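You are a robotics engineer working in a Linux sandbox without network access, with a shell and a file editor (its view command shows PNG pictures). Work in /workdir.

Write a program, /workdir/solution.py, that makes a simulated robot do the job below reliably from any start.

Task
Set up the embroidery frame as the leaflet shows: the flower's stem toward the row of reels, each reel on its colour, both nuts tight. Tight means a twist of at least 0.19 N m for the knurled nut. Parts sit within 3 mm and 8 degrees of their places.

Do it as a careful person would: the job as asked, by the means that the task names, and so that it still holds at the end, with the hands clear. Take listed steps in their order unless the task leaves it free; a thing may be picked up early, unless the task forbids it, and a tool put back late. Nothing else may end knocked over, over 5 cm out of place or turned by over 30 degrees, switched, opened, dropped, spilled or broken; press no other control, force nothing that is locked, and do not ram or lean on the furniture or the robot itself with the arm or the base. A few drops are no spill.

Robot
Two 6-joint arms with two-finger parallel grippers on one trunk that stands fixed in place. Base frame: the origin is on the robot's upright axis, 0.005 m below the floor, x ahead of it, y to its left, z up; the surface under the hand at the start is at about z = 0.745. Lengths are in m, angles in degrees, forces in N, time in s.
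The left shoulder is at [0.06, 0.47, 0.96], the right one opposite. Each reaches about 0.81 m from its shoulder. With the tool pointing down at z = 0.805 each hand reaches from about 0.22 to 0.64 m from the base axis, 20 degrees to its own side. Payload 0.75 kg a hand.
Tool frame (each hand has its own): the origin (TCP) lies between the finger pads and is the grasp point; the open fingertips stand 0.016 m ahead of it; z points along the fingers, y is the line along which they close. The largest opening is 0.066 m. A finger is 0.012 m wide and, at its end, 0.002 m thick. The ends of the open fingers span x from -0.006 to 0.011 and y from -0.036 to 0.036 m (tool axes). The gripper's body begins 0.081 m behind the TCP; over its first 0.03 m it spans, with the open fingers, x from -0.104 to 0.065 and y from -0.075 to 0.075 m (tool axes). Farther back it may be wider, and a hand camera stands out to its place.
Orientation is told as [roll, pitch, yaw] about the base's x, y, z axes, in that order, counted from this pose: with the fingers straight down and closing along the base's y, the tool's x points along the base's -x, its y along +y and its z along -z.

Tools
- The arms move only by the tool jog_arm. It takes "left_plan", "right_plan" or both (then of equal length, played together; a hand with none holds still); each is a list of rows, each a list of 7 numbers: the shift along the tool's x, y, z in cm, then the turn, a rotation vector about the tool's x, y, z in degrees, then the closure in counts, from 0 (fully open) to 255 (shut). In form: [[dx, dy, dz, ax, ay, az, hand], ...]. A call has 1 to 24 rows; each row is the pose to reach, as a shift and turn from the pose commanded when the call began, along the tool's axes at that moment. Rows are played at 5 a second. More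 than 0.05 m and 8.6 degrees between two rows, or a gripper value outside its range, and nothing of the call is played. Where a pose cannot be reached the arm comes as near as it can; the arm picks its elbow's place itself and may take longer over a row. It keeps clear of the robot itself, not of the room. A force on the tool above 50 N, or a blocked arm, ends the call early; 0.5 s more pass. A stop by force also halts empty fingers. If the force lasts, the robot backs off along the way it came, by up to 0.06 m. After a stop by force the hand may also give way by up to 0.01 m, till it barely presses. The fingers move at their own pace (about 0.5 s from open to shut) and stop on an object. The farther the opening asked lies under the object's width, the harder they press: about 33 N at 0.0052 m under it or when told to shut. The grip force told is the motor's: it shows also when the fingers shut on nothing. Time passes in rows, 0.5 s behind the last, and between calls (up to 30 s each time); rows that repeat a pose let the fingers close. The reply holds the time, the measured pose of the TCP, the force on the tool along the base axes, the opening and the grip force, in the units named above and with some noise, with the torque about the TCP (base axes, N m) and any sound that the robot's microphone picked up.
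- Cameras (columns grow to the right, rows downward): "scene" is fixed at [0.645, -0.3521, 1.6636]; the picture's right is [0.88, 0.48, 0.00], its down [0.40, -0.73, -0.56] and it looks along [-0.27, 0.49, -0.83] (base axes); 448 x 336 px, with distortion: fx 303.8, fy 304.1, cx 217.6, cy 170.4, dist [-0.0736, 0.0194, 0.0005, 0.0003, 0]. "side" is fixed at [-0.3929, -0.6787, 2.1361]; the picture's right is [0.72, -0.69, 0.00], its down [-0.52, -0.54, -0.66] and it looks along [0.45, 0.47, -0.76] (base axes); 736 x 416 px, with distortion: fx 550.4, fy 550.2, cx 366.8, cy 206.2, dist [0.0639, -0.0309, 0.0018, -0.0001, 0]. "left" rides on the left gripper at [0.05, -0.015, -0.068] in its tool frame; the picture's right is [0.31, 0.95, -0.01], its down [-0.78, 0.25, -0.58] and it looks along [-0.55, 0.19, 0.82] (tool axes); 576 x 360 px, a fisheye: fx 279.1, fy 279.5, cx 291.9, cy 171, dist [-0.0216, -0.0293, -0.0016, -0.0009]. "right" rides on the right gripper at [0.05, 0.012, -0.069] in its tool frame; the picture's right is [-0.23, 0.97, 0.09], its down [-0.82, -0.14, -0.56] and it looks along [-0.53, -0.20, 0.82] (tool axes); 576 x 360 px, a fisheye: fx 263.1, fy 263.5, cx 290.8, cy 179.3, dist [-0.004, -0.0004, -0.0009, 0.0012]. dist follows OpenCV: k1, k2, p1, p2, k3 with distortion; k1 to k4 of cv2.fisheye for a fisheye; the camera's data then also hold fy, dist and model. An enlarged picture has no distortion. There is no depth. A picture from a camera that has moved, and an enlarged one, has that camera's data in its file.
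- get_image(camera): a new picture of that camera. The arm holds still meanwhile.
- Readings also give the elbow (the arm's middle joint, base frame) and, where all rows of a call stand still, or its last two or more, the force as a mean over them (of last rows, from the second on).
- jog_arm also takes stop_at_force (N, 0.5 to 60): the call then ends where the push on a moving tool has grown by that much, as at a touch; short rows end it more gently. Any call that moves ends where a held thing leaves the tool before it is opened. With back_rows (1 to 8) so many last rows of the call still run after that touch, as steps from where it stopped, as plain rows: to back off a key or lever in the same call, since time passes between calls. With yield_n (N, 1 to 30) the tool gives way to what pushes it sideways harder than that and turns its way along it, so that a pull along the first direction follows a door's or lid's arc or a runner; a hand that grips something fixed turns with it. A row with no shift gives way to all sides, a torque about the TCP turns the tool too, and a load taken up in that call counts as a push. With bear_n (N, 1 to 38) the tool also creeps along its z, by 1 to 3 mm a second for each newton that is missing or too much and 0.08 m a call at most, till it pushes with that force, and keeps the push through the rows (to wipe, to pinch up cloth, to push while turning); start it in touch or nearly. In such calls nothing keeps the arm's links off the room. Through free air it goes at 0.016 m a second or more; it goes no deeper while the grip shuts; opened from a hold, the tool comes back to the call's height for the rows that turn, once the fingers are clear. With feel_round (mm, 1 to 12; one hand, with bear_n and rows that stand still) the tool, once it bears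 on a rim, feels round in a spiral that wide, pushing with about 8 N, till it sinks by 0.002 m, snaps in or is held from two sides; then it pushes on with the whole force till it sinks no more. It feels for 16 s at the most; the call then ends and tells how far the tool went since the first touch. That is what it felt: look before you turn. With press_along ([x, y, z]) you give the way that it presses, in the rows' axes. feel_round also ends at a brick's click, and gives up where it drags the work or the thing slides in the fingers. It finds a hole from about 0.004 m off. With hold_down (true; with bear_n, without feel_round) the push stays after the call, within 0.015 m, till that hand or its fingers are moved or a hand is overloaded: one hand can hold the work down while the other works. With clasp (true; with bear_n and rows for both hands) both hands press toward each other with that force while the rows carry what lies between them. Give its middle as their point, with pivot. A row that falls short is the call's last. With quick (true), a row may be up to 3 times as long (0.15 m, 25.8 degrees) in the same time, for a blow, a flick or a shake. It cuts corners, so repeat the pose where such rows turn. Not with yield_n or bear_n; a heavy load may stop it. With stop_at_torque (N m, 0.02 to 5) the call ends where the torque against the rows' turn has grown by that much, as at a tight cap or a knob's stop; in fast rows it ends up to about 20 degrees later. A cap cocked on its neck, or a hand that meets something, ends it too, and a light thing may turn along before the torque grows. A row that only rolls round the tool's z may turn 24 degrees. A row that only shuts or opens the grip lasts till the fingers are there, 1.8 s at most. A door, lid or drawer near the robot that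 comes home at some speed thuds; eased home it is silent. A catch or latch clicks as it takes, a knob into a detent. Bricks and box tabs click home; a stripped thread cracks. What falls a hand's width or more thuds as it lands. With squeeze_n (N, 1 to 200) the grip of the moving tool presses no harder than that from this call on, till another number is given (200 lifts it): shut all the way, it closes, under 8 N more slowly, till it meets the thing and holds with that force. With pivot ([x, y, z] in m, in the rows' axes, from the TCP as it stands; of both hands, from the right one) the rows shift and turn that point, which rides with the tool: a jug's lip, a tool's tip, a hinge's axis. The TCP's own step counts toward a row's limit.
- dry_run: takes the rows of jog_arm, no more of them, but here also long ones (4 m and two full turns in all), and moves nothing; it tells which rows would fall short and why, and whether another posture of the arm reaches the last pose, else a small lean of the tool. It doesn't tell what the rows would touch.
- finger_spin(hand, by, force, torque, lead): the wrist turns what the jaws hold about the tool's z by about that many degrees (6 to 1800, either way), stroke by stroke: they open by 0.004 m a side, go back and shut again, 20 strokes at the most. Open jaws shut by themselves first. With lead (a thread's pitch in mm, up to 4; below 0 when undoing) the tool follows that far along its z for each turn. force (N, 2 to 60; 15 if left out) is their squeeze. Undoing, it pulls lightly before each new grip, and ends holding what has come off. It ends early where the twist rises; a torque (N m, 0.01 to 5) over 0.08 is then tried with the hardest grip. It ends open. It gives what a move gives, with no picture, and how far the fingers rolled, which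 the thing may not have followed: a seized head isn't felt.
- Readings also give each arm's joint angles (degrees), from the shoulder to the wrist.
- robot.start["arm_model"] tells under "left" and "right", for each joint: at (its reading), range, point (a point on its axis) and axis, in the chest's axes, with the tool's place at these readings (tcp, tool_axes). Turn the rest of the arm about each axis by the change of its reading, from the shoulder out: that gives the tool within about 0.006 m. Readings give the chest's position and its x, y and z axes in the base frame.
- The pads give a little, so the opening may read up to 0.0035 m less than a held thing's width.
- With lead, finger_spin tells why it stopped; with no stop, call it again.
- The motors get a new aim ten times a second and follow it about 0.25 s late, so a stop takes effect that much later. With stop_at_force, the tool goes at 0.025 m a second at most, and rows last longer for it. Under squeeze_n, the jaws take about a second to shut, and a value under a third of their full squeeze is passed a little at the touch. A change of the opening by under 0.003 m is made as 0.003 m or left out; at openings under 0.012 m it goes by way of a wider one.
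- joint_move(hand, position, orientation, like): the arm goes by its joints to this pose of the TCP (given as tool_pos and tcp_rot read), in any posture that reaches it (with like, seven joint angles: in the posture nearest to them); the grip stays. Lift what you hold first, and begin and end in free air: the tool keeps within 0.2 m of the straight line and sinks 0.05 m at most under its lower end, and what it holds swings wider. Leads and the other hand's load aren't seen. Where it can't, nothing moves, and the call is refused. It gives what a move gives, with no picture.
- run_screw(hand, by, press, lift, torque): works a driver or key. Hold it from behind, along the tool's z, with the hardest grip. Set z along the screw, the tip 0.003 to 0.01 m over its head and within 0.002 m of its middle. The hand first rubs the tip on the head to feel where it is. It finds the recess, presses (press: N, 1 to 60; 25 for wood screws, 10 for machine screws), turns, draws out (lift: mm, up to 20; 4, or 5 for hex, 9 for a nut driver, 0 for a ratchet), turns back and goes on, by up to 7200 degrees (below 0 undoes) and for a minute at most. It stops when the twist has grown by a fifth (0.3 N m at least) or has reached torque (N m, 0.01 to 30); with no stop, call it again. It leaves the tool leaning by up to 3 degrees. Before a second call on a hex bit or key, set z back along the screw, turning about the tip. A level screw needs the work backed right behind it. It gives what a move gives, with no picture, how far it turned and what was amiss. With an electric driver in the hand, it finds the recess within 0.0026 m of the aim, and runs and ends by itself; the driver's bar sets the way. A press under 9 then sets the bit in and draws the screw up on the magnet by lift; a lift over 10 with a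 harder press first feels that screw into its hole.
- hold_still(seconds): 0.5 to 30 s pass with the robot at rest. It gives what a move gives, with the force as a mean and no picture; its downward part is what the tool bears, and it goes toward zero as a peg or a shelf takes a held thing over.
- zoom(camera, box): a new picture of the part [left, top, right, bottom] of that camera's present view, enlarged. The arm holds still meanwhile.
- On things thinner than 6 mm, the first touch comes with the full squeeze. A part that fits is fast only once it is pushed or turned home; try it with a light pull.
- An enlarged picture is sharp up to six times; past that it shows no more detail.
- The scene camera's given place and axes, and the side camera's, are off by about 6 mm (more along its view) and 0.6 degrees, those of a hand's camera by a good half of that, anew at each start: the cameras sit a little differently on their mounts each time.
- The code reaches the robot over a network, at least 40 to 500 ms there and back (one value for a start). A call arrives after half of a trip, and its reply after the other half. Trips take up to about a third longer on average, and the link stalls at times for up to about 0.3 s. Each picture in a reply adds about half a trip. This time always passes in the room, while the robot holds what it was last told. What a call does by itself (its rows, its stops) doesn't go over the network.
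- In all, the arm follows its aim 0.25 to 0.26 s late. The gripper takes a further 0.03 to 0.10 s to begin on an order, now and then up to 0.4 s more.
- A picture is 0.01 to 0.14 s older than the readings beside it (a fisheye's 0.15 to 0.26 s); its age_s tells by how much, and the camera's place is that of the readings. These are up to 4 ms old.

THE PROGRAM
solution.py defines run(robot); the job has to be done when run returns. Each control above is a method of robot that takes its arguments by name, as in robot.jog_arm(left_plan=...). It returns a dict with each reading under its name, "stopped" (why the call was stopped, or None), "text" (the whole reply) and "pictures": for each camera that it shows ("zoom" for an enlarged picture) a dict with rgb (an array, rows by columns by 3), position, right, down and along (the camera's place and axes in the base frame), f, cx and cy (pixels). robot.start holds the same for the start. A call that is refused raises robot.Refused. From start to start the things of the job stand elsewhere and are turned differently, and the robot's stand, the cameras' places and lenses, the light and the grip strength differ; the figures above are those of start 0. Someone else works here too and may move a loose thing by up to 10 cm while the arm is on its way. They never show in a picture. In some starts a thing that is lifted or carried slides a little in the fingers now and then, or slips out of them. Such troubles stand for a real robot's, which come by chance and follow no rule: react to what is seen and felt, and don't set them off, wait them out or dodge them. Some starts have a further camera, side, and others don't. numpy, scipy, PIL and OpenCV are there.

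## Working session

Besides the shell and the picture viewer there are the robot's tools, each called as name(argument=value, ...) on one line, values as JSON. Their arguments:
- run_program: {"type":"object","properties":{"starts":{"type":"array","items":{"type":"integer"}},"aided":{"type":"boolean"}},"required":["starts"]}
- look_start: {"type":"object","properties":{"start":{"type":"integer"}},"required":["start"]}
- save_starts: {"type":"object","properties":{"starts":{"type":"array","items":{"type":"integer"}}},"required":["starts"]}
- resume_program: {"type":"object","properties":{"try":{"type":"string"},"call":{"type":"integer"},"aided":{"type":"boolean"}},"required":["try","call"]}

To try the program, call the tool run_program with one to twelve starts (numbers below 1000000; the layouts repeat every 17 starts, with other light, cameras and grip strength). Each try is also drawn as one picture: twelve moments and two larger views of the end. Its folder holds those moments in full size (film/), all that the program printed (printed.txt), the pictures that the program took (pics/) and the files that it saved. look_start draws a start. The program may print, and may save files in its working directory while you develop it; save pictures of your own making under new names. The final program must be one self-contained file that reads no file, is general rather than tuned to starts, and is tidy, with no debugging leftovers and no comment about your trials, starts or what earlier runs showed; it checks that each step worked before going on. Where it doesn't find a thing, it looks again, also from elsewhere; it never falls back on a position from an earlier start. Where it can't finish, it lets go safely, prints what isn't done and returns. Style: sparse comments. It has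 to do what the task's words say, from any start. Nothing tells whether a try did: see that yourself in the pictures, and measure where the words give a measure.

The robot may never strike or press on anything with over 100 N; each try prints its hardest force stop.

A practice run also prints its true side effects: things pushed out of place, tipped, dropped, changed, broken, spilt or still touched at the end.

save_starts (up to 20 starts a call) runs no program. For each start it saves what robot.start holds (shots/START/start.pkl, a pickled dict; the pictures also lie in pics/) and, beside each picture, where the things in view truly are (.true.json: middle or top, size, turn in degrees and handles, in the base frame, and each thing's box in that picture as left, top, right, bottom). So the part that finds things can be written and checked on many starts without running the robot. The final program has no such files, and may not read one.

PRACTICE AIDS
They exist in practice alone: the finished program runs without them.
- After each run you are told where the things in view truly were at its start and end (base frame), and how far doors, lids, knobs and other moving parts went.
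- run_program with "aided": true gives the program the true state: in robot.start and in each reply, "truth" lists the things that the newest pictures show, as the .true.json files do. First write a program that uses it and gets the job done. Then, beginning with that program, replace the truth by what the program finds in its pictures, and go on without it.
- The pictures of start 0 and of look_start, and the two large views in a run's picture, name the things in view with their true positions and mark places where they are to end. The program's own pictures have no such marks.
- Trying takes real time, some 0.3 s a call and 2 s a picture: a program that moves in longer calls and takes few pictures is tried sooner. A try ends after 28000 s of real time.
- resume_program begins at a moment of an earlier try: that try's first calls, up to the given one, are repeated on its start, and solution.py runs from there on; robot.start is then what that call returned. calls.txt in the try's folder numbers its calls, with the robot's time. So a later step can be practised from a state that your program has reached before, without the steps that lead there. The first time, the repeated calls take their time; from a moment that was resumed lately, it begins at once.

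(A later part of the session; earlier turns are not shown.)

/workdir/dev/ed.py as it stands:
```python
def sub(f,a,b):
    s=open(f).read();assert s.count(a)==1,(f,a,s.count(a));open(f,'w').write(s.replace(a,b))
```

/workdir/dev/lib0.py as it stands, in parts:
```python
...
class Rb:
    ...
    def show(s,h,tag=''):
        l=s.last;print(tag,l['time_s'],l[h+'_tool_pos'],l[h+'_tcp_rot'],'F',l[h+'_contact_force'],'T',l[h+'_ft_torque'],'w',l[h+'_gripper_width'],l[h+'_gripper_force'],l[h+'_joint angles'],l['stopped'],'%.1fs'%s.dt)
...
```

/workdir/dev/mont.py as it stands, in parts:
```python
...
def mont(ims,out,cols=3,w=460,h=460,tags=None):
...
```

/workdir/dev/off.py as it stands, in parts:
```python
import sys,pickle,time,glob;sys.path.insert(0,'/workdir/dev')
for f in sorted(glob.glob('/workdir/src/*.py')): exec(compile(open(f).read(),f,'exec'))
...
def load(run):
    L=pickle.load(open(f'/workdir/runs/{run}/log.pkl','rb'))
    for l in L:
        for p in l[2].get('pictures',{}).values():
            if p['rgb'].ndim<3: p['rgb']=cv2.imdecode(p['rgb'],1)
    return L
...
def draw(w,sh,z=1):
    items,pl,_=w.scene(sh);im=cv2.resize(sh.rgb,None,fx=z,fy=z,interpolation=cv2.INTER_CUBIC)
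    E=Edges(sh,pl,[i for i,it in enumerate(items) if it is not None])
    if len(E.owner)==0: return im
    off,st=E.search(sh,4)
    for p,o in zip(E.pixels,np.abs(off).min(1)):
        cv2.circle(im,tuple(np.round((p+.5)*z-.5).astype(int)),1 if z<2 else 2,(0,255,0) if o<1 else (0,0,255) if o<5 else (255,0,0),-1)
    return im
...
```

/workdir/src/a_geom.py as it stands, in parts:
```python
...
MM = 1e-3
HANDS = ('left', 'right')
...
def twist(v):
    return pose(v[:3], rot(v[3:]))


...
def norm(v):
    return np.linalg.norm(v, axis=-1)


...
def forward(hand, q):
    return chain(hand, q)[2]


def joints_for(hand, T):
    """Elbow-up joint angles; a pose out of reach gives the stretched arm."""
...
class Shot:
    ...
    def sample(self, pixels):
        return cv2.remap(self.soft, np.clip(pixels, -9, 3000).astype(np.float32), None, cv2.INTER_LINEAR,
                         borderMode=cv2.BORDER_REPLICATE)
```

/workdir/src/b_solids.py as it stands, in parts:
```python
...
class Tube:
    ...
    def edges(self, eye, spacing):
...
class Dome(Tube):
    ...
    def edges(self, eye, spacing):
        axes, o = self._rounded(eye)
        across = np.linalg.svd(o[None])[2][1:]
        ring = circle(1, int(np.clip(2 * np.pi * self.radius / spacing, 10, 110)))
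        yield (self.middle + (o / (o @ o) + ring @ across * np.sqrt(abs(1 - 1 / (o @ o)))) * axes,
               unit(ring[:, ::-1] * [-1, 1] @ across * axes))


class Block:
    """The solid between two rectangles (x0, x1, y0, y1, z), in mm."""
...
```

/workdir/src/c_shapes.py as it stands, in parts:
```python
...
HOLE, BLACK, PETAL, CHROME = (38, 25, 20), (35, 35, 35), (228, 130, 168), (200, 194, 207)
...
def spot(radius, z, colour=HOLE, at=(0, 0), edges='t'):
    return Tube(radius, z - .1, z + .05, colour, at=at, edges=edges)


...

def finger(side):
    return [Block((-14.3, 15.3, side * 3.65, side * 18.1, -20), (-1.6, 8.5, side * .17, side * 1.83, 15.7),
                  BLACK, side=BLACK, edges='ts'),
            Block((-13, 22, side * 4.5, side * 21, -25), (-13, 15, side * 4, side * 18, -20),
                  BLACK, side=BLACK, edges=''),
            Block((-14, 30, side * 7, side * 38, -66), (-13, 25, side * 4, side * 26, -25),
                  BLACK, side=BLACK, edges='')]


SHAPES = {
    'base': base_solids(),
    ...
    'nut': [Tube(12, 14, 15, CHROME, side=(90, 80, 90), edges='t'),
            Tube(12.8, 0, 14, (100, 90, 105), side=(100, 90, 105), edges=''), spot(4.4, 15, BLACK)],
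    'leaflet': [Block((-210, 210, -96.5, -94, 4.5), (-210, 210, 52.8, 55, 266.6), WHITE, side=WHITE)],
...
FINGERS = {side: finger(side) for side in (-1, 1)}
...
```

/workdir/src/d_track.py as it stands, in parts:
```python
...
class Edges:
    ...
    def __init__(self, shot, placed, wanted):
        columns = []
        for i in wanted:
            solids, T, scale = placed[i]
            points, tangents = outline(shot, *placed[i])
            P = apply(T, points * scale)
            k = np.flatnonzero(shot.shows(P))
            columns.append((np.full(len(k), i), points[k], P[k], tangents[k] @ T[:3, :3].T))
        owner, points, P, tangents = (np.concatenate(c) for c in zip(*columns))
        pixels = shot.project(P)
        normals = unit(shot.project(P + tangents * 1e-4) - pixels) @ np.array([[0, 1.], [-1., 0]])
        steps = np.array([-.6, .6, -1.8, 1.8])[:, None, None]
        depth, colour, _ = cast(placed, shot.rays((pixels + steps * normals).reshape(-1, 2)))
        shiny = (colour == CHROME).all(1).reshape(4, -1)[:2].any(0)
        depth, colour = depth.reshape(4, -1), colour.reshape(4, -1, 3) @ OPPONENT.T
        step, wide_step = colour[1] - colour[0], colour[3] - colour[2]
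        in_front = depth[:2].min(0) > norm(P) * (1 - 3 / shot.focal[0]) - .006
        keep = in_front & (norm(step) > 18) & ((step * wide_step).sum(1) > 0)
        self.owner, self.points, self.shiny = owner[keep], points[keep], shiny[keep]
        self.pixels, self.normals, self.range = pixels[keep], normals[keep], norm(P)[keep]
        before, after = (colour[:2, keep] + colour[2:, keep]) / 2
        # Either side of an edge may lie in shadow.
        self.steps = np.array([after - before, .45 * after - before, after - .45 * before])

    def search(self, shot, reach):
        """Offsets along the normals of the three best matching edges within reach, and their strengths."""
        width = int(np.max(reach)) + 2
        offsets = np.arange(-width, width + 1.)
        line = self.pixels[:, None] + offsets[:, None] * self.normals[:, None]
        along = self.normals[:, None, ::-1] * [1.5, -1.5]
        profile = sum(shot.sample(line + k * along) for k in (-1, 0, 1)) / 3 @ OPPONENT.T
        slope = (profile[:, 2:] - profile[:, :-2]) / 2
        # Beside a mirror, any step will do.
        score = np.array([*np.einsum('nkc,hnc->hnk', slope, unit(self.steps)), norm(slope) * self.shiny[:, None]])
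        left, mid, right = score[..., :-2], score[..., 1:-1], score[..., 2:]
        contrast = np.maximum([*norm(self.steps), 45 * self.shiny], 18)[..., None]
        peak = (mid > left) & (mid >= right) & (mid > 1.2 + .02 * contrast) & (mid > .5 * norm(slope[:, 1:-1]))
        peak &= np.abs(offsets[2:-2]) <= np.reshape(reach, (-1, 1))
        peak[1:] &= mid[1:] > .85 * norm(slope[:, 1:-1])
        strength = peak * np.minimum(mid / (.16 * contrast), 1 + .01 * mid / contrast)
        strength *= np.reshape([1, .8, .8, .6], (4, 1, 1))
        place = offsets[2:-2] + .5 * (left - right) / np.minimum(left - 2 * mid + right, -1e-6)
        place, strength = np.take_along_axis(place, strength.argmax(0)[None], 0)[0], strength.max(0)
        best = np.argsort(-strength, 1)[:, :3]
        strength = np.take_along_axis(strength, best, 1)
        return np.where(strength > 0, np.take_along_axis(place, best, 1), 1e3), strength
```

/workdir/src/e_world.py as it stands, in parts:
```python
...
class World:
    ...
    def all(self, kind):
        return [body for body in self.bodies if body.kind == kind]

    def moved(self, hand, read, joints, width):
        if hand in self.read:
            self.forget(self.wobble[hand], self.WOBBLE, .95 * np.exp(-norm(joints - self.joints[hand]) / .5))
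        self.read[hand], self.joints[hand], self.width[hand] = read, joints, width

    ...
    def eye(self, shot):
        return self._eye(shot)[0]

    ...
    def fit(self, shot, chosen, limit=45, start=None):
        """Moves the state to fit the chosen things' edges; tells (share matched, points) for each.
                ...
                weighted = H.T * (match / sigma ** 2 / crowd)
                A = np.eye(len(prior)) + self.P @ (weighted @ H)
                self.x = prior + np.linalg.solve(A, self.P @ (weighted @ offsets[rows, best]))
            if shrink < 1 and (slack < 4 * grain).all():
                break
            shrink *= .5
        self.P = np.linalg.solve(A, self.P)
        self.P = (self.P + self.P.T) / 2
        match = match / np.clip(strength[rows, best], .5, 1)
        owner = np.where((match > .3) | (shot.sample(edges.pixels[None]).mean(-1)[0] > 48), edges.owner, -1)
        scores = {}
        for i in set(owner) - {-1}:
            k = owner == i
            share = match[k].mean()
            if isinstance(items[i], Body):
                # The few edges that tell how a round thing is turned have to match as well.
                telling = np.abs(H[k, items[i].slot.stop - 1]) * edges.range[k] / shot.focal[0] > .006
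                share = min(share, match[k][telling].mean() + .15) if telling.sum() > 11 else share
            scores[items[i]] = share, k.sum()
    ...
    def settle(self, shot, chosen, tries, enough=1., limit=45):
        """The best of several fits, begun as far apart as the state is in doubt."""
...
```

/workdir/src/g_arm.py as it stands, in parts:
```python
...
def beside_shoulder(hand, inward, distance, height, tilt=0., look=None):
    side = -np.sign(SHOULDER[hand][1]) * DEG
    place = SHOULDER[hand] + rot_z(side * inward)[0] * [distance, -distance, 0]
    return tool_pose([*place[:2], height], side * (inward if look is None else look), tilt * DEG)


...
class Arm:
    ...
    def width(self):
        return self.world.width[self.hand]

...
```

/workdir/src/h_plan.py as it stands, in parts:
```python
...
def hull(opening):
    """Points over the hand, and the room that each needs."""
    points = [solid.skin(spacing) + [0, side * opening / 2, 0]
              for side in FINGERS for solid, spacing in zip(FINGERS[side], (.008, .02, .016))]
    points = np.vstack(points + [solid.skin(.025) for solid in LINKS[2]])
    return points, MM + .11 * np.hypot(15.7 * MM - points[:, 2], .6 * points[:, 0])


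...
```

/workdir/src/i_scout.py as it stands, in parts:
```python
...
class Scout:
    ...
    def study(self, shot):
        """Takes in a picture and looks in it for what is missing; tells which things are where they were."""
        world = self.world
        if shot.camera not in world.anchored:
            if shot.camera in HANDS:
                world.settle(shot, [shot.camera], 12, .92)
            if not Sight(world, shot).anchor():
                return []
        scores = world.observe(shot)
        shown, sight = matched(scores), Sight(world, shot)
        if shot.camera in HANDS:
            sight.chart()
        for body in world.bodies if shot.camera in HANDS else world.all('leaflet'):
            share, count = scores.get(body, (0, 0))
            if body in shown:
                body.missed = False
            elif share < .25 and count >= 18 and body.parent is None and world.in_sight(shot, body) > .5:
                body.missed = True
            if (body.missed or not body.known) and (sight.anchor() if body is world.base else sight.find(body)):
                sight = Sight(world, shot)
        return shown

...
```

```bash
cd /workdir && export OMP_NUM_THREADS=1 OPENBLAS_NUM_THREADS=1 && cat > dev/fing3.py <<'EOF'
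# how well single pictures place the camera against the fingers
exec(open('/workdir/dev/off.py').read())
np.set_printoptions(precision=1)
D=pickle.load(open('/tmp/fing.pkl','rb'));G={}
for d in D: G.setdefault((d['run'],d['hand']),[]).append(d)
dev=[];pads=[];sh_=[]
def fresh(h,d):
    w=World();w.mount[h]=d['mount']
    for g in HANDS: q=joints_for(g,beside_shoulder(g,0,.35,1.05));w.moved(g,forward(g,q),q,d['width'])
    return w
for (run,h),ds in G.items():
    singles=[]
    for d in ds:
        if d['width']>.06:
            w=fresh(h,d);s=w.settle(Shot(h,d['pic']),[h],12,.92);singles.append(w.x[w.cameras[h]][2]/MM)
    w=fresh(h,ds[0]);w.settle(Shot(h,ds[0]['pic']),[h],12,.92);sc=[]
    for d in ds[1:]+ds:
        w.width[h]=d['width'];sc.append(w.settle(Shot(h,d['pic']),[h],5,.58).get(h,(0,0)))
    for d in ds: d['cam']=w.mount[h]@twist(w.x[w.cameras[h]])
    z=w.x[w.cameras[h]][2]/MM;dev+=list(np.array(singles)-z);p=np.r_[w.x[w.pads[h,-1]][:3],w.x[w.pads[h,1]][:3]]/MM;pads.append(p);sc=np.array(sc);sh_+=list(sc[:,0])
    if np.abs(np.array(singles)-z).max()>1.5 or np.abs(p).max()>.8 or sc[:,0].min()<.5: print(run,h,round(z,1),np.array(singles),p,sc.min(0).round(2).tolist())
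print('depth dev',np.mean(dev).round(2),np.std(dev).round(2),'pads',np.mean(pads,0).round(2).tolist(),np.std(pads,0).round(2).tolist(),'share',np.quantile(sh_,[.01,.1,.5]).round(2).tolist())
if '-save' in sys.argv: pickle.dump(D,open('/tmp/fing.pkl','wb'))
EOF
python3 dev/fing3.py
python3 - <<'EOF'
import sys,re
f='/workdir/src/c_shapes.py';s=open(f).read()
a=s.index('def finger(side)');b=s.index('SHAPES = {')
s=s[:a]+'''def finger(side):
    cuts = np.array([(-1.6, 8.5, .17, 1.83, 15.7), (-14.3, 15.3, 3.65, 18.1, -20), (-14, 19, 4, 27.5, -41),
                     (-14, 24.8, 4.5, 27, -43.3), (-14, 27.5, 6, 27.3, -49.3), (-14, 17, 10, 32, -70)])
    cuts[:, 2:4] *= side
    return [Block(low, high, BLACK, side=BLACK, edges='ts' if high[4] > 0 else '') for high, low in zip(cuts, cuts[1:])]


'''+s[b:]
open(f,'w').write(s)
sys.path.insert(0,'/workdir/dev')
from ed import sub
sub('/workdir/src/h_plan.py',"zip(FINGERS[side], (.008, .02, .016))","zip(FINGERS[side], (.008, .016, .05, .05, .02))")
EOF
python3 dev/fing3.py -save
```

```text
020_start1 right -1.5 [-1.9 -1.9 -1.8  3.4] [-0.1  0.1  0.   0.  -0.1 -0. ] [0.06, 18.0]
020_start13 right 0.0 [-0.4 -0.4 -0.6 -0.5] [-0.   0.1  0.1  0.1 -0.2 -0. ] [0.41, 12.0]
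020_start15 right 0.1 [-0.3 -0.4 -0.3  7. ] [-0.1  0.1 -0.1 -0.  -0.1 -0. ] [0.55, 29.0]
020_start16 right 1.3 [1. 1. 1. 1.] [-0.1  0.1  0.   0.1 -0.1  0. ] [0.41, 31.0]
020_start2 right -0.6 [-1.1 -1.1 -1.1 -0.9] [-0.1  0.1  0.   0.1 -0.2 -0. ] [0.08, 15.0]
020_start3 right -3.4 [-3.5 -3.6 -3.6  4.2] [ 0.   0.1 -0.   0.  -0.1  0.2] [0.22, 23.0]
020_start8 right -6.3 [-6.8 -6.7 -6.7 -2.3] [-0.1  0.1  0.1  0.1 -0.2 -0.1] [0.32, 18.0]
020_start9 right -2.9 [-3.   7.5 -3.   5.6] [-0.1  0.1  0.2  0.2 -0.1  0.1] [0.35, 19.0]
021_start103 left 5.2 [8.5 1.3 1.3 1.4] [ 0.1 -1.3 -2.3 -0.1  1.3  2.1] [0.07, 35.0]
021_start103 right -0.6 [-0.9 -0.8 -0.8  6.4] [-0.1  0.1  0.1  0.1 -0.  -0. ] [0.19, 21.0]
021_start104 right -0.3 [-0.8 -0.9 -0.8 -0.7] [-0.1  0.1 -0.2 -0.1 -0.2 -0. ] [0.24, 31.0]
021_start105 right 2.9 [2.4 2.5 2.5 4.7] [-0.   0.1  0.   0.1 -0.2  0. ] [0.49, 19.0]
021_start108 left 0.6 [0.  6.5 0.  6.5] [-0.   0.3  0.1  0.1 -0.1 -0.2] [0.58, 20.0]
021_start108 right -0.9 [-0.7 -0.9 -2.8 -0.7] [-0.1 -0.1 -0.8 -0.  -0.   0.6] [0.01, 20.0]
021_start110 right 0.6 [0.1 0.2 0.2 6.7] [-0.1  0.1  0.2  0.2 -0.2 -0.1] [0.22, 3.0]
021_start111 right -4.1 [-4.3 -4.3 -4.3  3.4] [-0.   0.1 -0.1  0.  -0.1  0.1] [0.67, 26.0]
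021_start112 left 4.8 [4.  1.2 1.3 4. ] [ 0.   0.1 -0.1 -0.1 -0.3 -0.1] [0.69, 43.0]
021_start114 left -0.8 [2.4 2.4 2.4 1.9] [ 0.2 -1.1 -2.6 -0.2  1.3  2.4] [0.17, 43.0]
021_start114 right 1.3 [0.5 0.5 0.5 5. ] [-0.1  0.2  0.1  0.1 -0.2 -0.1] [0.73, 6.0]
021_start116 left 9.9 [6.6 7.6 8.7 6.8] [ 0.2  0.8  0.6 -0.1 -0.9 -0.7] [0.36, 31.0]
depth dev -0.03 2.06 pads [-0.02, 0.09, -0.08, 0.02, -0.12, 0.06] [0.08, 0.31, 0.56, 0.09, 0.34, 0.5] share [0.11, 0.6, 0.88]
020_start1 right -1.5 [-1.9 -1.9 -1.8  3.4] [-0.1  0.2  0.1  0.  -0.1 -0.1] [0.25, 34.0]
020_start15 right 0.2 [-0.3 -0.3 -0.3  7. ] [-0.   0.1 -0.1 -0.  -0.1 -0. ] [0.57, 41.0]
020_start2 right -0.5 [-1.  -1.1 -1.1 -0.9] [-0.   0.1  0.   0.1 -0.2 -0. ] [0.08, 24.0]
020_start3 left -1.1 [-1.5  4.6 -1.4 -1.5] [-0.   0.1 -0.  -0.1 -0.1 -0. ] [0.65, 38.0]
020_start3 right -3.2 [-3.5 -3.6 -3.3  4.2] [ 0.   0.2 -0.   0.  -0.1  0.2] [0.32, 30.0]
020_start8 right -6.2 [-6.8 -6.7 -6.7 -1.7] [-0.2  0.1  0.2  0.1 -0.2 -0.3] [0.45, 33.0]
020_start9 right -2.9 [-3.   7.5 -3.   5.6] [-0.1  0.2  0.2  0.2 -0.1  0. ] [0.53, 40.0]
021_start102 right -0.2 [-0.5 -0.6 -0.7  5.1] [-0.   0.2  0.   0.  -0.2 -0.1] [0.6, 43.0]
021_start103 right -0.5 [-0.9 -0.8 -0.7  6.4] [-0.   0.1  0.1  0.1 -0.1 -0. ] [0.29, 45.0]
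021_start104 right -0.3 [-0.8 -0.8 -0.8 -0.7] [-0.1  0.1 -0.2 -0.1 -0.2 -0. ] [0.27, 43.0]
021_start105 right 2.9 [ 2.4  2.5  2.5 10.2] [ 0.   0.1  0.   0.1 -0.2  0. ] [0.61, 27.0]
021_start108 left 0.7 [0.  6.5 6.5 6.5] [ 0.1  0.3 -0.1 -0.  -0.1  0. ] [0.61, 42.0]
021_start108 right -1.1 [-0.6 -0.8 -0.8 -2.9] [-0.1 -0.2 -1.   0.1  0.   0.7] [0.01, 20.0]
021_start110 right 0.8 [0.1 0.2 0.2 6.7] [-0.1  0.1  0.2  0.2 -0.2 -0.2] [0.37, 14.0]
021_start111 left -2.5 [ 1.2 -5.9 -5.9 -5.9] [ 0.  -1.2 -2.1  0.   1.1  2.1] [0.32, 24.0]
021_start111 right -4.1 [-4.3 -4.3 -4.3  3.4] [-0.   0.1 -0.1  0.  -0.1  0.1] [0.71, 36.0]
021_start112 left 4.9 [4.  1.2 1.3 4. ] [ 0.   0.2 -0.1 -0.1 -0.3 -0.1] [0.73, 54.0]
021_start114 left -0.7 [2.4 2.4 2.4 1.7] [ 0.2 -1.1 -2.6 -0.2  1.3  2.4] [0.32, 48.0]
021_start114 right 1.3 [0.5 0.5 0.5 5.3] [-0.1  0.2  0.   0.1 -0.2 -0.1] [0.77, 6.0]
021_start116 left 9.6 [ 6.3 10.2  8.7 10.2] [ 0.1  0.8  0.9 -0.  -1.  -1. ] [0.42, 37.0]
depth dev 0.08 2.22 pads [-0.02, 0.11, -0.1, 0.02, -0.14, 0.06] [0.08, 0.3, 0.55, 0.09, 0.33, 0.51] share [0.24, 0.66, 0.89]
```

```bash
cd /workdir && export OMP_NUM_THREADS=1 OPENBLAS_NUM_THREADS=1 && cat > /tmp/t.py <<'EOF'
exec(open('/workdir/dev/fing3.py').read().split('for (run,h),ds')[0])
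ims=[];tags=[]
for run,h,k in (('020_start15','right',0),('020_start15','right',3),('021_start108','left',0),('021_start108','left',1),('021_start114','left',0),('021_start111','left',0),('021_start111','left',1),('021_start112','left',1)):
    d=[d for d in G[run,h] if d['width']>.06][k];w=fresh(h,d);sh=Shot(h,d['pic']);s=w.settle(sh,[h],12,.92)
    ims.append(draw(w,sh,3)[150:900,300:1550]);tags.append(f"{run} {d['i']} w {d['width']} {fmt(s)} {w.x[w.cameras[h]][:3]/MM}")
mont(ims,'/workdir/pics/show.png',2,750,450,tags)
EOF
python3 /tmp/t.py
```

```text
(no output)
```

View /workdir/pics/show.png

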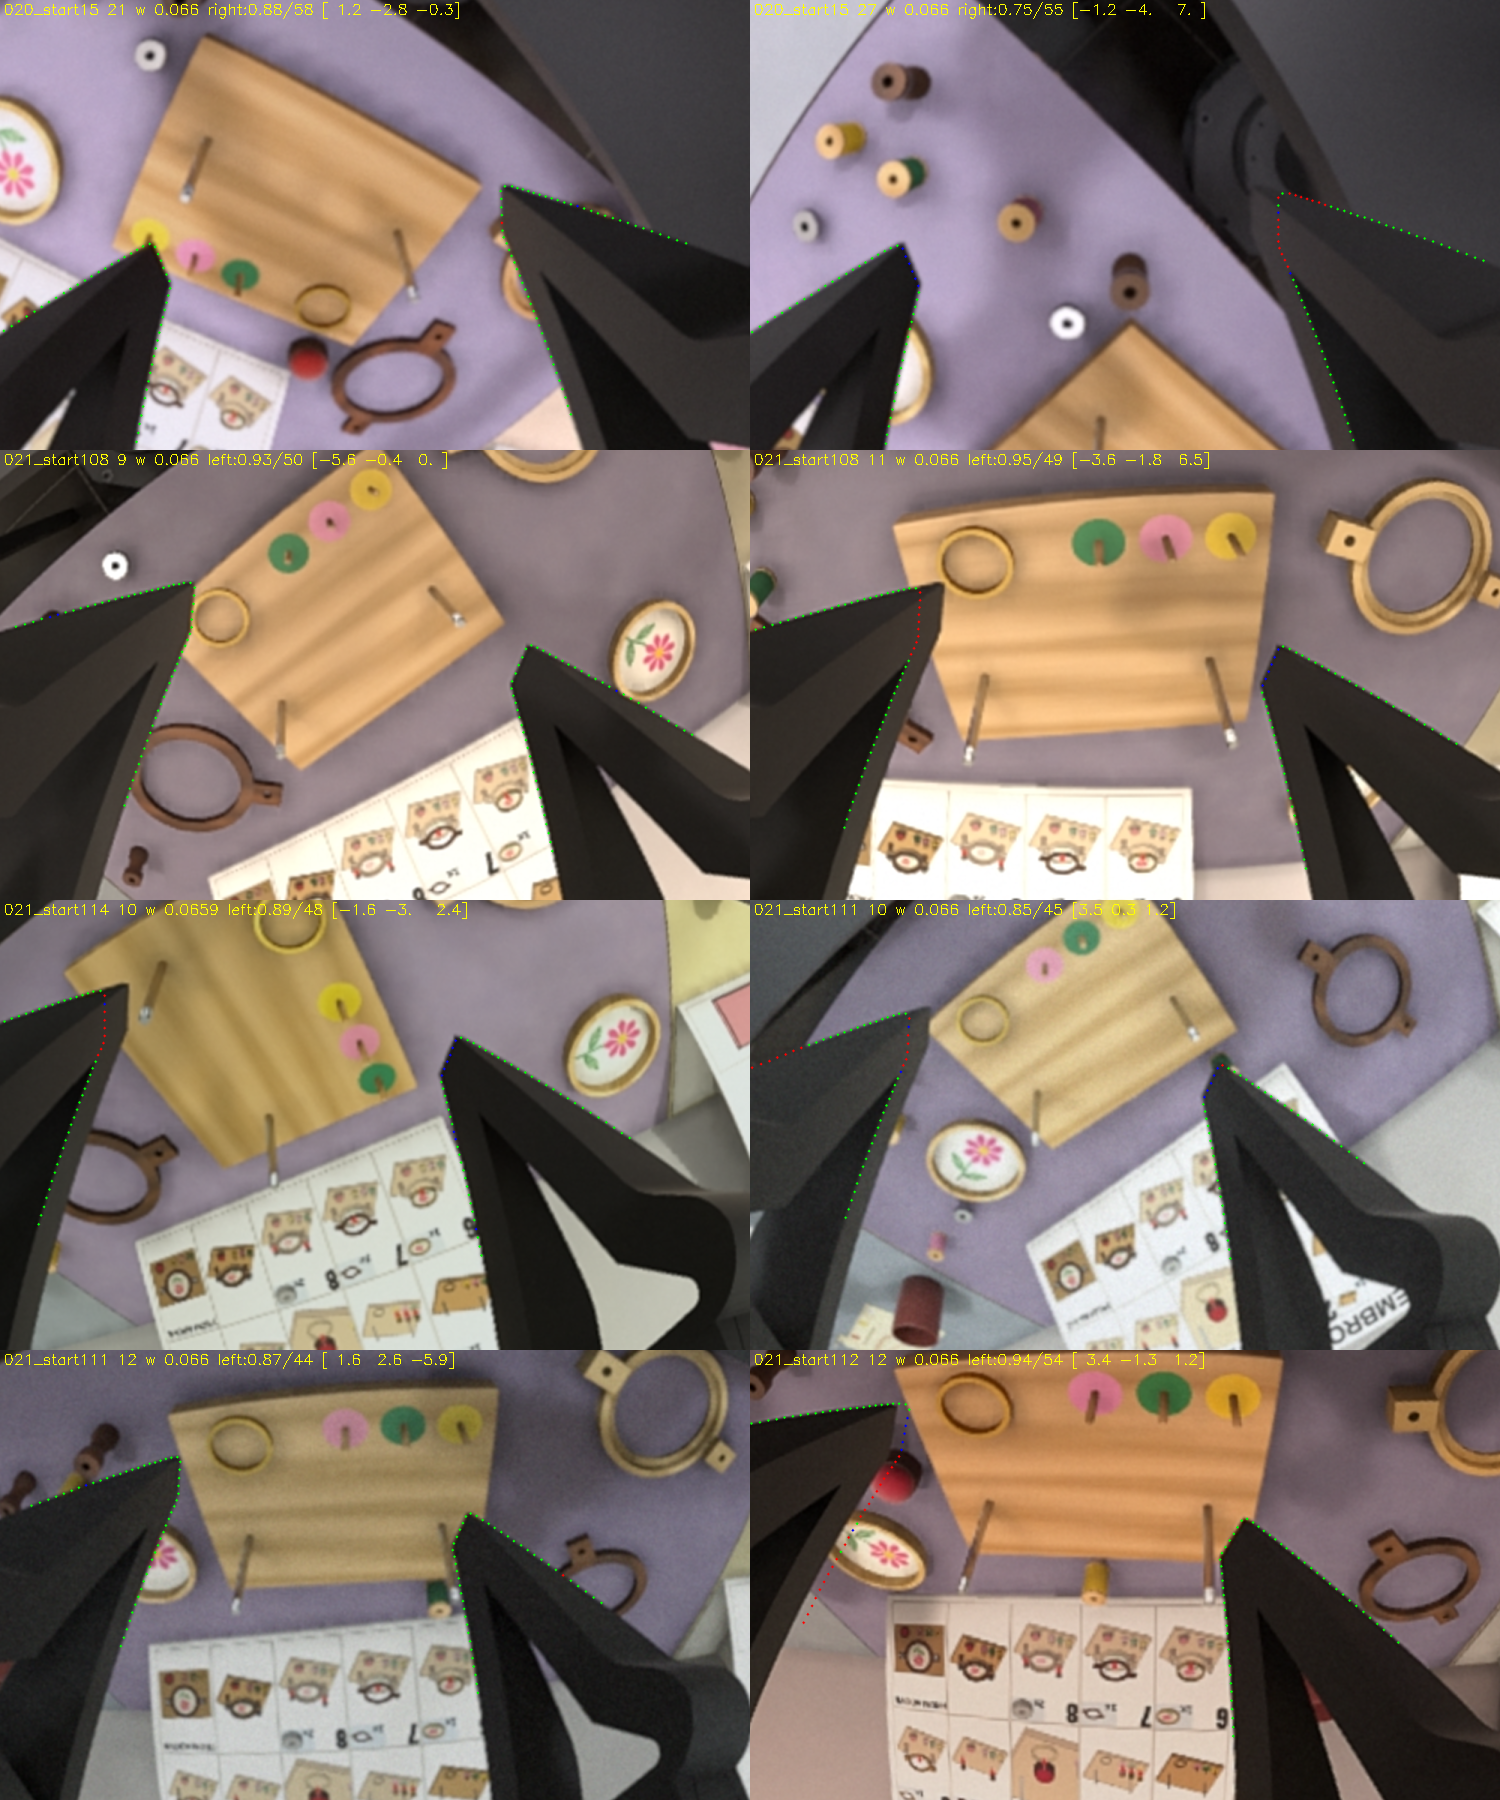

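```bash
cd /workdir && export OMP_NUM_THREADS=1 OPENBLAS_NUM_THREADS=1 && python3 - <<'EOF'
import sys;sys.path.insert(0,'/workdir/dev')
from ed import sub
f='/workdir/src/d_track.py'
sub(f,"""        shiny = (colour == CHROME).all(1).reshape(4, -1)[:2].any(0)
""","""        shiny, stark = ((colour == kind).all(1).reshape(4, -1)[:2].any(0) for kind in (CHROME, BLACK))
""")
sub(f,"self.owner, self.points, self.shiny = owner[keep], points[keep], shiny[keep]","self.owner, self.points, self.shiny, self.stark = owner[keep], points[keep], shiny[keep], stark[keep]")
sub(f,"""        peak[1:] &= mid[1:] > .85 * norm(slope[:, 1:-1])
""","""        peak[1:] &= mid[1:] > .85 * norm(slope[:, 1:-1])
        peak[:3] &= mid[:3] > FLOOR * profile[:, 2:-2, 0] * self.stark[:, None]
""")
EOF
sed -i 's/12,\.92/12/g' dev/fing3.py
for v in .1 .14; do echo "FLOOR=$v" > src/z_tmp.py; python3 dev/fing3.py; done
```

```text
020_start1 right -1.5 [-1.9 -1.9 -1.8  3.8] [-0.1  0.2  0.1  0.1 -0.1 -0.1] [0.17, 34.0]
020_start13 right 0.1 [-0.4 -0.4 -0.5  7.3] [-0.   0.1  0.1  0.1 -0.2 -0. ] [0.48, 35.0]
020_start14 left 11.8 [10.5 10.6 10.5 10.6] [ 0.1  0.2 -0.2 -0.1 -0.3 -0.2] [0.48, 26.0]
020_start2 right -0.5 [-1.  -1.1 -1.1 -0.9] [-0.   0.1  0.   0.1 -0.2 -0. ] [0.03, 24.0]
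020_start3 left -1.1 [-1.5  4.6 -1.4 -1.5] [ 0.   0.1 -0.1 -0.1 -0.1 -0. ] [0.64, 35.0]
020_start3 right -3.2 [-3.5 -3.6 -3.6  3.9] [ 0.   0.2  0.   0.  -0.1  0.2] [0.11, 30.0]
020_start8 right -6.2 [-6.7 -6.7 -6.7 -1.8] [-0.2  0.1  0.2  0.1 -0.2 -0.3] [0.32, 33.0]
020_start9 right -2.9 [-3.  -2.9 -3.   5. ] [-0.1  0.2  0.2  0.2 -0.1  0. ] [0.28, 40.0]
021_start103 left 5.5 [8.5 1.4 1.3 1.4] [ 0.2 -1.3 -2.4 -0.1  1.2  2.2] [0.08, 42.0]
021_start103 right -0.5 [-0.9 -0.8 -0.7  6.4] [-0.   0.1  0.1  0.1 -0.1 -0. ] [0.1, 45.0]
021_start104 right -0.3 [-0.8 -0.8 -0.8 -0.7] [-0.1  0.1 -0.2 -0.1 -0.2 -0. ] [0.22, 43.0]
021_start105 right 2.9 [2.4 2.5 2.5 4. ] [-0.   0.1  0.   0.1 -0.2  0. ] [0.41, 19.0]
021_start108 right -10.1 [-10.1 -10.3 -10.3  -4. ] [-0.2  0.1  0.   0.  -0.1 -0. ] [0.18, 38.0]
021_start110 right 0.8 [0.1 0.2 0.2 5.3] [-0.1  0.1  0.2  0.2 -0.2 -0.2] [0.05, 12.0]
021_start111 left -2.5 [ 1.3 -5.9 -5.9 -5.9] [ 0.1 -1.2 -2.1  0.   1.1  2.1] [0.28, 24.0]
021_start112 left 4.9 [4.  3.9 1.2 4. ] [ 0.   0.2 -0.1 -0.1 -0.3 -0.1] [0.73, 54.0]
021_start114 left -4.0 [-4.4 -4.5  2.4  1.8] [ 0.1  0.3 -0.1 -0.1 -0.1  0.1] [0.64, 48.0]
021_start114 right 1.3 [0.5 0.5 0.5 5.2] [-0.1  0.2  0.   0.1 -0.2 -0.1] [0.78, 6.0]
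021_start116 left 11.1 [10.2 10.2 10.3 10.2] [ 0.1  0.1 -0.1 -0.  -0.3 -0. ] [0.12, 37.0]
021_start118 right -1.7 [-2.1 -2.1 -2.3 -2.1] [-0.   0.2 -0.1 -0.  -0.1  0.1] [0.31, 43.0]
depth dev -0.2 1.86 pads [-0.02, 0.1, -0.1, 0.01, -0.12, 0.07] [0.08, 0.3, 0.49, 0.09, 0.29, 0.46] share [0.17, 0.66, 0.89]
020_start1 right -1.5 [-1.9 -1.9 -1.8  3.7] [-0.1  0.2  0.1  0.1 -0.1 -0.1] [0.07, 34.0]
020_start13 right 0.1 [-0.4 -0.4 -0.5 -0.5] [-0.   0.1  0.1  0.1 -0.2 -0. ] [0.44, 35.0]
020_start14 left 11.8 [10.5 10.6 10.5 10.6] [ 0.1  0.2 -0.2 -0.1 -0.3 -0.2] [0.37, 26.0]
020_start15 right 0.2 [-0.3 -0.3 -0.3  5.8] [-0.   0.1 -0.1 -0.  -0.1 -0. ] [0.33, 40.0]
020_start16 right 1.4 [1. 1. 1. 1.] [-0.   0.1  0.1  0.1 -0.2 -0. ] [0.45, 45.0]
020_start2 right -0.5 [-1.  -1.1 -1.1 -0.9] [-0.   0.1  0.   0.1 -0.2 -0. ] [0.03, 24.0]
020_start3 left -1.1 [-1.5  4.7 -1.4 -1.5] [ 0.   0.1 -0.1 -0.1 -0.1 -0. ] [0.6, 31.0]
020_start3 right -3.2 [-3.5 -3.6 -3.6  4. ] [ 0.   0.2  0.   0.  -0.1  0.2] [0.09, 30.0]
020_start8 right -6.2 [-6.6 -6.7 -6.7 -2.3] [-0.2  0.1  0.3  0.1 -0.2 -0.3] [0.16, 33.0]
020_start9 right -2.8 [-3.  -2.9 -3.   5. ] [-0.1  0.2  0.3  0.2 -0.1  0. ] [0.28, 40.0]
021_start103 left 1.9 [1.2 1.4 1.3 1.4] [-0.   0.1  0.1  0.  -0.1 -0.1] [0.43, 41.0]
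021_start103 right -0.5 [-0.9 -0.7 -0.7 -7.8] [-0.   0.1  0.1  0.1 -0.1 -0. ] [0.0, 45.0]
021_start104 right -0.3 [-0.8 -0.8 -0.8 -0.7] [-0.1  0.1 -0.2 -0.1 -0.2 -0. ] [0.06, 43.0]
021_start105 right 2.9 [2.4 2.5 2.5 4. ] [-0.   0.1  0.   0.1 -0.2  0. ] [0.13, 16.0]
021_start108 right -10.1 [-10.1 -10.3 -10.3  -4.2] [-0.2  0.1  0.  -0.  -0.1 -0. ] [0.04, 36.0]
021_start110 right 0.8 [0.1 0.2 0.2 5.4] [-0.1  0.1  0.3  0.2 -0.2 -0.2] [0.0, 10.0]
021_start111 left -2.5 [ 1.3 -5.9 -5.9 -5.9] [ 0.1 -1.2 -2.1  0.   1.1  2.1] [0.29, 23.0]
021_start111 right -4.1 [-4.3 -4.3 -4.3 -4.3] [-0.   0.1 -0.1  0.  -0.1  0.1] [0.46, 36.0]
021_start114 left -0.7 [2.4 2.4 2.4 1.8] [ 0.2 -1.1 -2.6 -0.2  1.3  2.4] [0.26, 48.0]
021_start116 left 11.1 [10.2 10.2 10.3 10.2] [ 0.1  0.1 -0.1 -0.  -0.3 -0. ] [0.04, 37.0]
021_start118 right -1.7 [-2.1 -2.1 -2.3 -2.1] [-0.   0.2 -0.1 -0.  -0.1  0.1] [0.12, 40.0]
depth dev -0.26 1.62 pads [-0.02, 0.1, -0.09, 0.01, -0.12, 0.07] [0.08, 0.28, 0.52, 0.09, 0.3, 0.49] share [0.08, 0.58, 0.88]
```

```bash
cd /workdir && export OMP_NUM_THREADS=1 OPENBLAS_NUM_THREADS=1 && echo "FLOOR=0" > src/z_tmp.py && cat > /tmp/t.py <<'EOF'
exec(open('/workdir/dev/fing3.py').read().split('for (run,h),ds')[0])
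for run,h,k in (('020_start3','left',1),('021_start108','left',1),('021_start108','right',0),('021_start114','left',0),('021_start111','left',0),('021_start103','left',0),('021_start112','left',2)):
    d=[d for d in G[run,h] if d['width']>.06][k];w=fresh(h,d);sh=Shot(h,d['pic']);x,P=w.x,w.P;root=np.linalg.cholesky(P+np.eye(len(x))*1e-12);out=collections.Counter()
    for lim in (14,45):
      for t in range(30):
        w.x,w.P=x,P;s=w.fit(sh,[h],lim,x+root@w.random.normal(size=len(x))).get(h,(0,0));out[lim,round(w.x[w.cameras[h]][2]/MM),round(float(s[0]),2),int(s[1])]+=1
    print(run,h,[(k,v) for k,v in out.most_common() if k[2]>.7])
EOF
python3 /tmp/t.py
```

```text
020_start3 left [((45, -1, 0.87, 47), 25), ((14, -1, 0.87, 47), 19), ((45, 5, 0.85, 49), 5), ((14, 5, 0.85, 49), 4), ((14, 5, 0.84, 49), 1), ((14, 4, 0.8, 50), 1)]
021_start108 left [((45, 7, 0.95, 49), 20), ((14, 6, 0.95, 49), 5), ((45, 6, 0.95, 49), 4), ((45, 0, 0.96, 50), 3), ((14, 0, 0.96, 50), 2), ((14, 7, 0.95, 49), 1)]
021_start108 right [((14, -1, 0.84, 55), 5), ((45, -10, 0.93, 49), 4), ((14, -3, 0.77, 51), 3), ((45, 0, 0.84, 55), 3), ((45, -1, 0.84, 55), 3), ((45, -3, 0.77, 51), 3), ((14, -1, 0.84, 54), 1), ((14, 0, 0.84, 55), 1), ((45, 0, 0.84, 54), 1)]
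021_start114 left [((45, 2, 0.89, 48), 25), ((14, 2, 0.89, 48), 22), ((45, -4, 0.9, 48), 5), ((14, 2, 0.85, 50), 1), ((14, -4, 0.9, 48), 1)]
021_start111 left [((14, -6, 0.86, 44), 22), ((45, -6, 0.86, 44), 22), ((45, 1, 0.85, 45), 8), ((14, 1, 0.85, 45), 4), ((14, -6, 0.85, 44), 2)]
021_start103 left [((45, 1, 0.83, 49), 30), ((14, 1, 0.83, 49), 26), ((14, 9, 0.82, 50), 2), ((14, 1, 0.84, 49), 1)]
021_start112 left [((45, -7, 0.8, 49), 9), ((45, 4, 0.89, 54), 9), ((14, -7, 0.79, 49), 6), ((14, 4, 0.89, 54), 2), ((14, -6, 0.77, 49), 2), ((45, -7, 0.79, 49), 2), ((45, -6, 0.77, 49), 2), ((45, 1, 0.87, 54), 2), ((14, 1, 0.89, 54), 1), ((14, -7, 0.8, 49), 1), ((14, 0, 0.87, 54), 1), ((14, 1, 0.89, 52), 1), ((45, 0, 0.86, 52), 1), ((45, -1, 0.87, 51), 1), ((45, 1, 0.89, 54), 1)]
```

```bash
cd /workdir && export OMP_NUM_THREADS=1 OPENBLAS_NUM_THREADS=1 && rm src/z_tmp.py && python3 - <<'EOF'
import sys;sys.path.insert(0,'/workdir/dev')
from ed import sub
f='/workdir/src/d_track.py'
sub(f,"""        peak[:3] &= mid[:3] > FLOOR * profile[:, 2:-2, 0] * self.stark[:, None]
""","""        peak[1:3] &= ~self.stark[:, None]
""")
sub(f,"# Either side of an edge may lie in shadow.","# Either side of an edge may lie in shadow, but a finger's outline is always stark.")
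sub('/workdir/src/c_shapes.py',"spot(4.4, 15, BLACK)","spot(4.4, 15, (35, 33, 37))")
f='/workdir/src/e_world.py'
sub(f,"""        match = match / np.clip(strength[rows, best], .5, 1)
        owner = np.where((match > .3) | (shot.sample(edges.pixels[None]).mean(-1)[0] > 48), edges.owner, -1)
""","""        match = match / np.clip(strength[rows, best] + edges.stark, .5, 1)
        lit = shot.sample(edges.pixels[None]).mean(-1)[0] > 48
        owner = np.where((match > .3) | lit | edges.stark, edges.owner, -1)
""")
sub('/workdir/src/i_scout.py',"world.settle(shot, [shot.camera], 12, .92)","world.settle(shot, [shot.camera], 25)")
EOF
sed -i 's/\[h\],12)/[h],25)/g; s/ or sc\[:,0\].min()<.5//' dev/fing3.py; time python3 dev/fing3.py -save
```

```text
020_start1 right -1.5 [-1.9 -1.9 -1.8  3.8] [-0.1  0.1  0.1  0.1 -0.1 -0.1] [0.07, 35.0]
020_start3 right -3.2 [-3.5 -3.6 -3.6  2.8] [ 0.   0.2  0.   0.  -0.1  0.2] [0.12, 31.0]
021_start103 right -0.5 [-0.9 -0.8 -0.7 -7.8] [-0.   0.1  0.1  0.1 -0.1 -0. ] [0.06, 55.0]
021_start105 right 2.9 [2.4 2.5 2.5 4.6] [-0.   0.1  0.   0.1 -0.2  0. ] [0.1, 56.0]
021_start108 right -10.1 [-10.1 -10.3 -10.3  -4. ] [-0.2  0.1  0.   0.  -0.1 -0. ] [0.14, 49.0]
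021_start111 left -2.5 [ 1.2 -5.9 -5.9 -5.9] [ 0.1 -1.2 -2.1  0.   1.1  2.1] [0.3, 45.0]
021_start112 left 4.9 [3.3 3.9 3.9 4. ] [ 0.   0.1 -0.1 -0.1 -0.3 -0.1] [0.57, 54.0]
021_start114 right 1.3 [  0.5   0.5   0.5 -14.8] [-0.1  0.2  0.   0.1 -0.2 -0.1] [0.07, 54.0]
021_start116 left 9.8 [ 6.5 10.2  8.7 10.2] [ 0.1  0.7  0.8  0.  -0.9 -0.9] [0.12, 52.0]
depth dev -0.59 1.64 pads [-0.02, 0.14, -0.02, 0.02, -0.17, -0.0] [0.07, 0.23, 0.36, 0.09, 0.23, 0.36] share [0.1, 0.48, 0.77]
real	2m42.988s
user	2m40.855s
sys	0m1.875s
```

```bash
cd /workdir && export OMP_NUM_THREADS=1 OPENBLAS_NUM_THREADS=1 && cat > /tmp/t.py <<'EOF'
exec(open('/workdir/dev/fing3.py').read().split('for (run,h),ds')[0])
ims=[];tags=[]
for run,h,k in (('021_start111','left',0),('021_start116','left',0)):
    ds=[d for d in G[run,h] if d['width']>.06];d=ds[k];sh=Shot(h,d['pic'])
    for first in (sh,Shot(h,ds[1]['pic'])):
        w=fresh(h,d);w.settle(first,[h],25);s=w.fit(sh,[h])
        ims.append(draw(w,sh,3)[150:900,300:1550]);tags.append(f"{run} {d['i']} w {d['width']} {fmt(s)} {w.x[w.cameras[h]][:3]/MM}")
mont(ims,'/workdir/pics/show.png',2,750,450,tags)
EOF
python3 /tmp/t.py
```

```text
(no output)
```

View /workdir/pics/show.png

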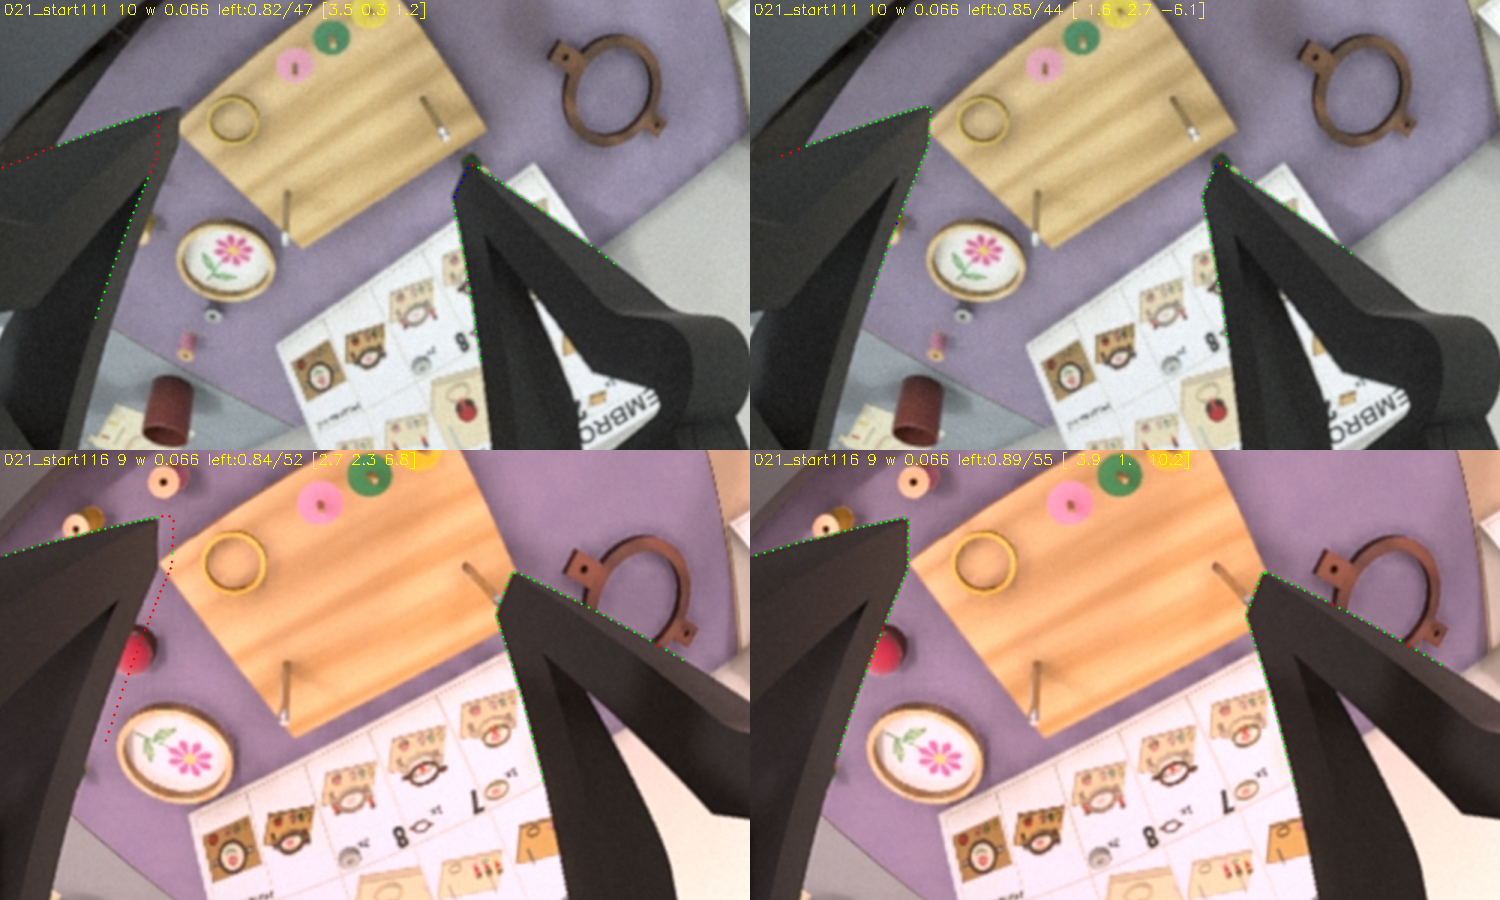

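```bash
cd /workdir && export OMP_NUM_THREADS=1 OPENBLAS_NUM_THREADS=1 && python3 - <<'EOF'
import sys;sys.path.insert(0,'/workdir/dev')
from ed import sub
f='/workdir/src/e_world.py'
sub(f,"""        owner = np.where((match > .3) | lit | edges.stark, edges.owner, -1)
""","""        owner = np.where((match > .3) | lit | edges.stark, np.take([items.index(i) for i in items], edges.owner), -1)
""")
sub('/workdir/src/i_scout.py',"world.settle(shot, [shot.camera], 25)","world.settle(shot, [shot.camera], 30)")
EOF
sed -i 's/\[h\],25)/[h],30)/g' dev/fing3.py; time python3 dev/fing3.py -save; python3 dev/fing2.py | tail -8
```

```text
020_start1 right -1.5 [-1.9 -1.9 -1.8  3.8] [-0.1  0.1  0.1  0.1 -0.1 -0.1] [0.47, 86.0]
021_start110 right 0.8 [0.1 0.2 0.2 6.2] [-0.1  0.1  0.2  0.2 -0.2 -0.2] [0.33, 84.0]
021_start114 right 1.3 [0.5 0.5 0.5 7.6] [-0.1  0.2  0.   0.1 -0.2 -0.1] [0.39, 103.0]
021_start116 left 9.8 [ 6.5 10.2  8.7 10.2] [ 0.1  0.7  0.8  0.  -0.9 -0.9] [0.13, 110.0]
depth dev -0.44 0.87 pads [-0.02, 0.17, 0.03, 0.02, -0.2, -0.05] [0.08, 0.1, 0.17, 0.09, 0.12, 0.16] share [0.34, 0.54, 0.75]
0.25 0.08870023980815347 24.65672993659973
0.25 0.08870023980815347 26.9049289226532
[[ -1.6    8.5    0.17   1.83  15.7 ]
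 [-14.3   15.3    3.65  18.1  -20.  ]
 [-14.    18.7    3.75  27.   -39.25]
 [-14.    25.9    4.75  27.5  -44.5 ]
 [-14.    27.     7.    26.5  -53.5 ]
 [-14.    -3.    10.5   30.5  -78.  ]]
real	3m4.681s
user	3m2.760s
sys	0m1.796s
```

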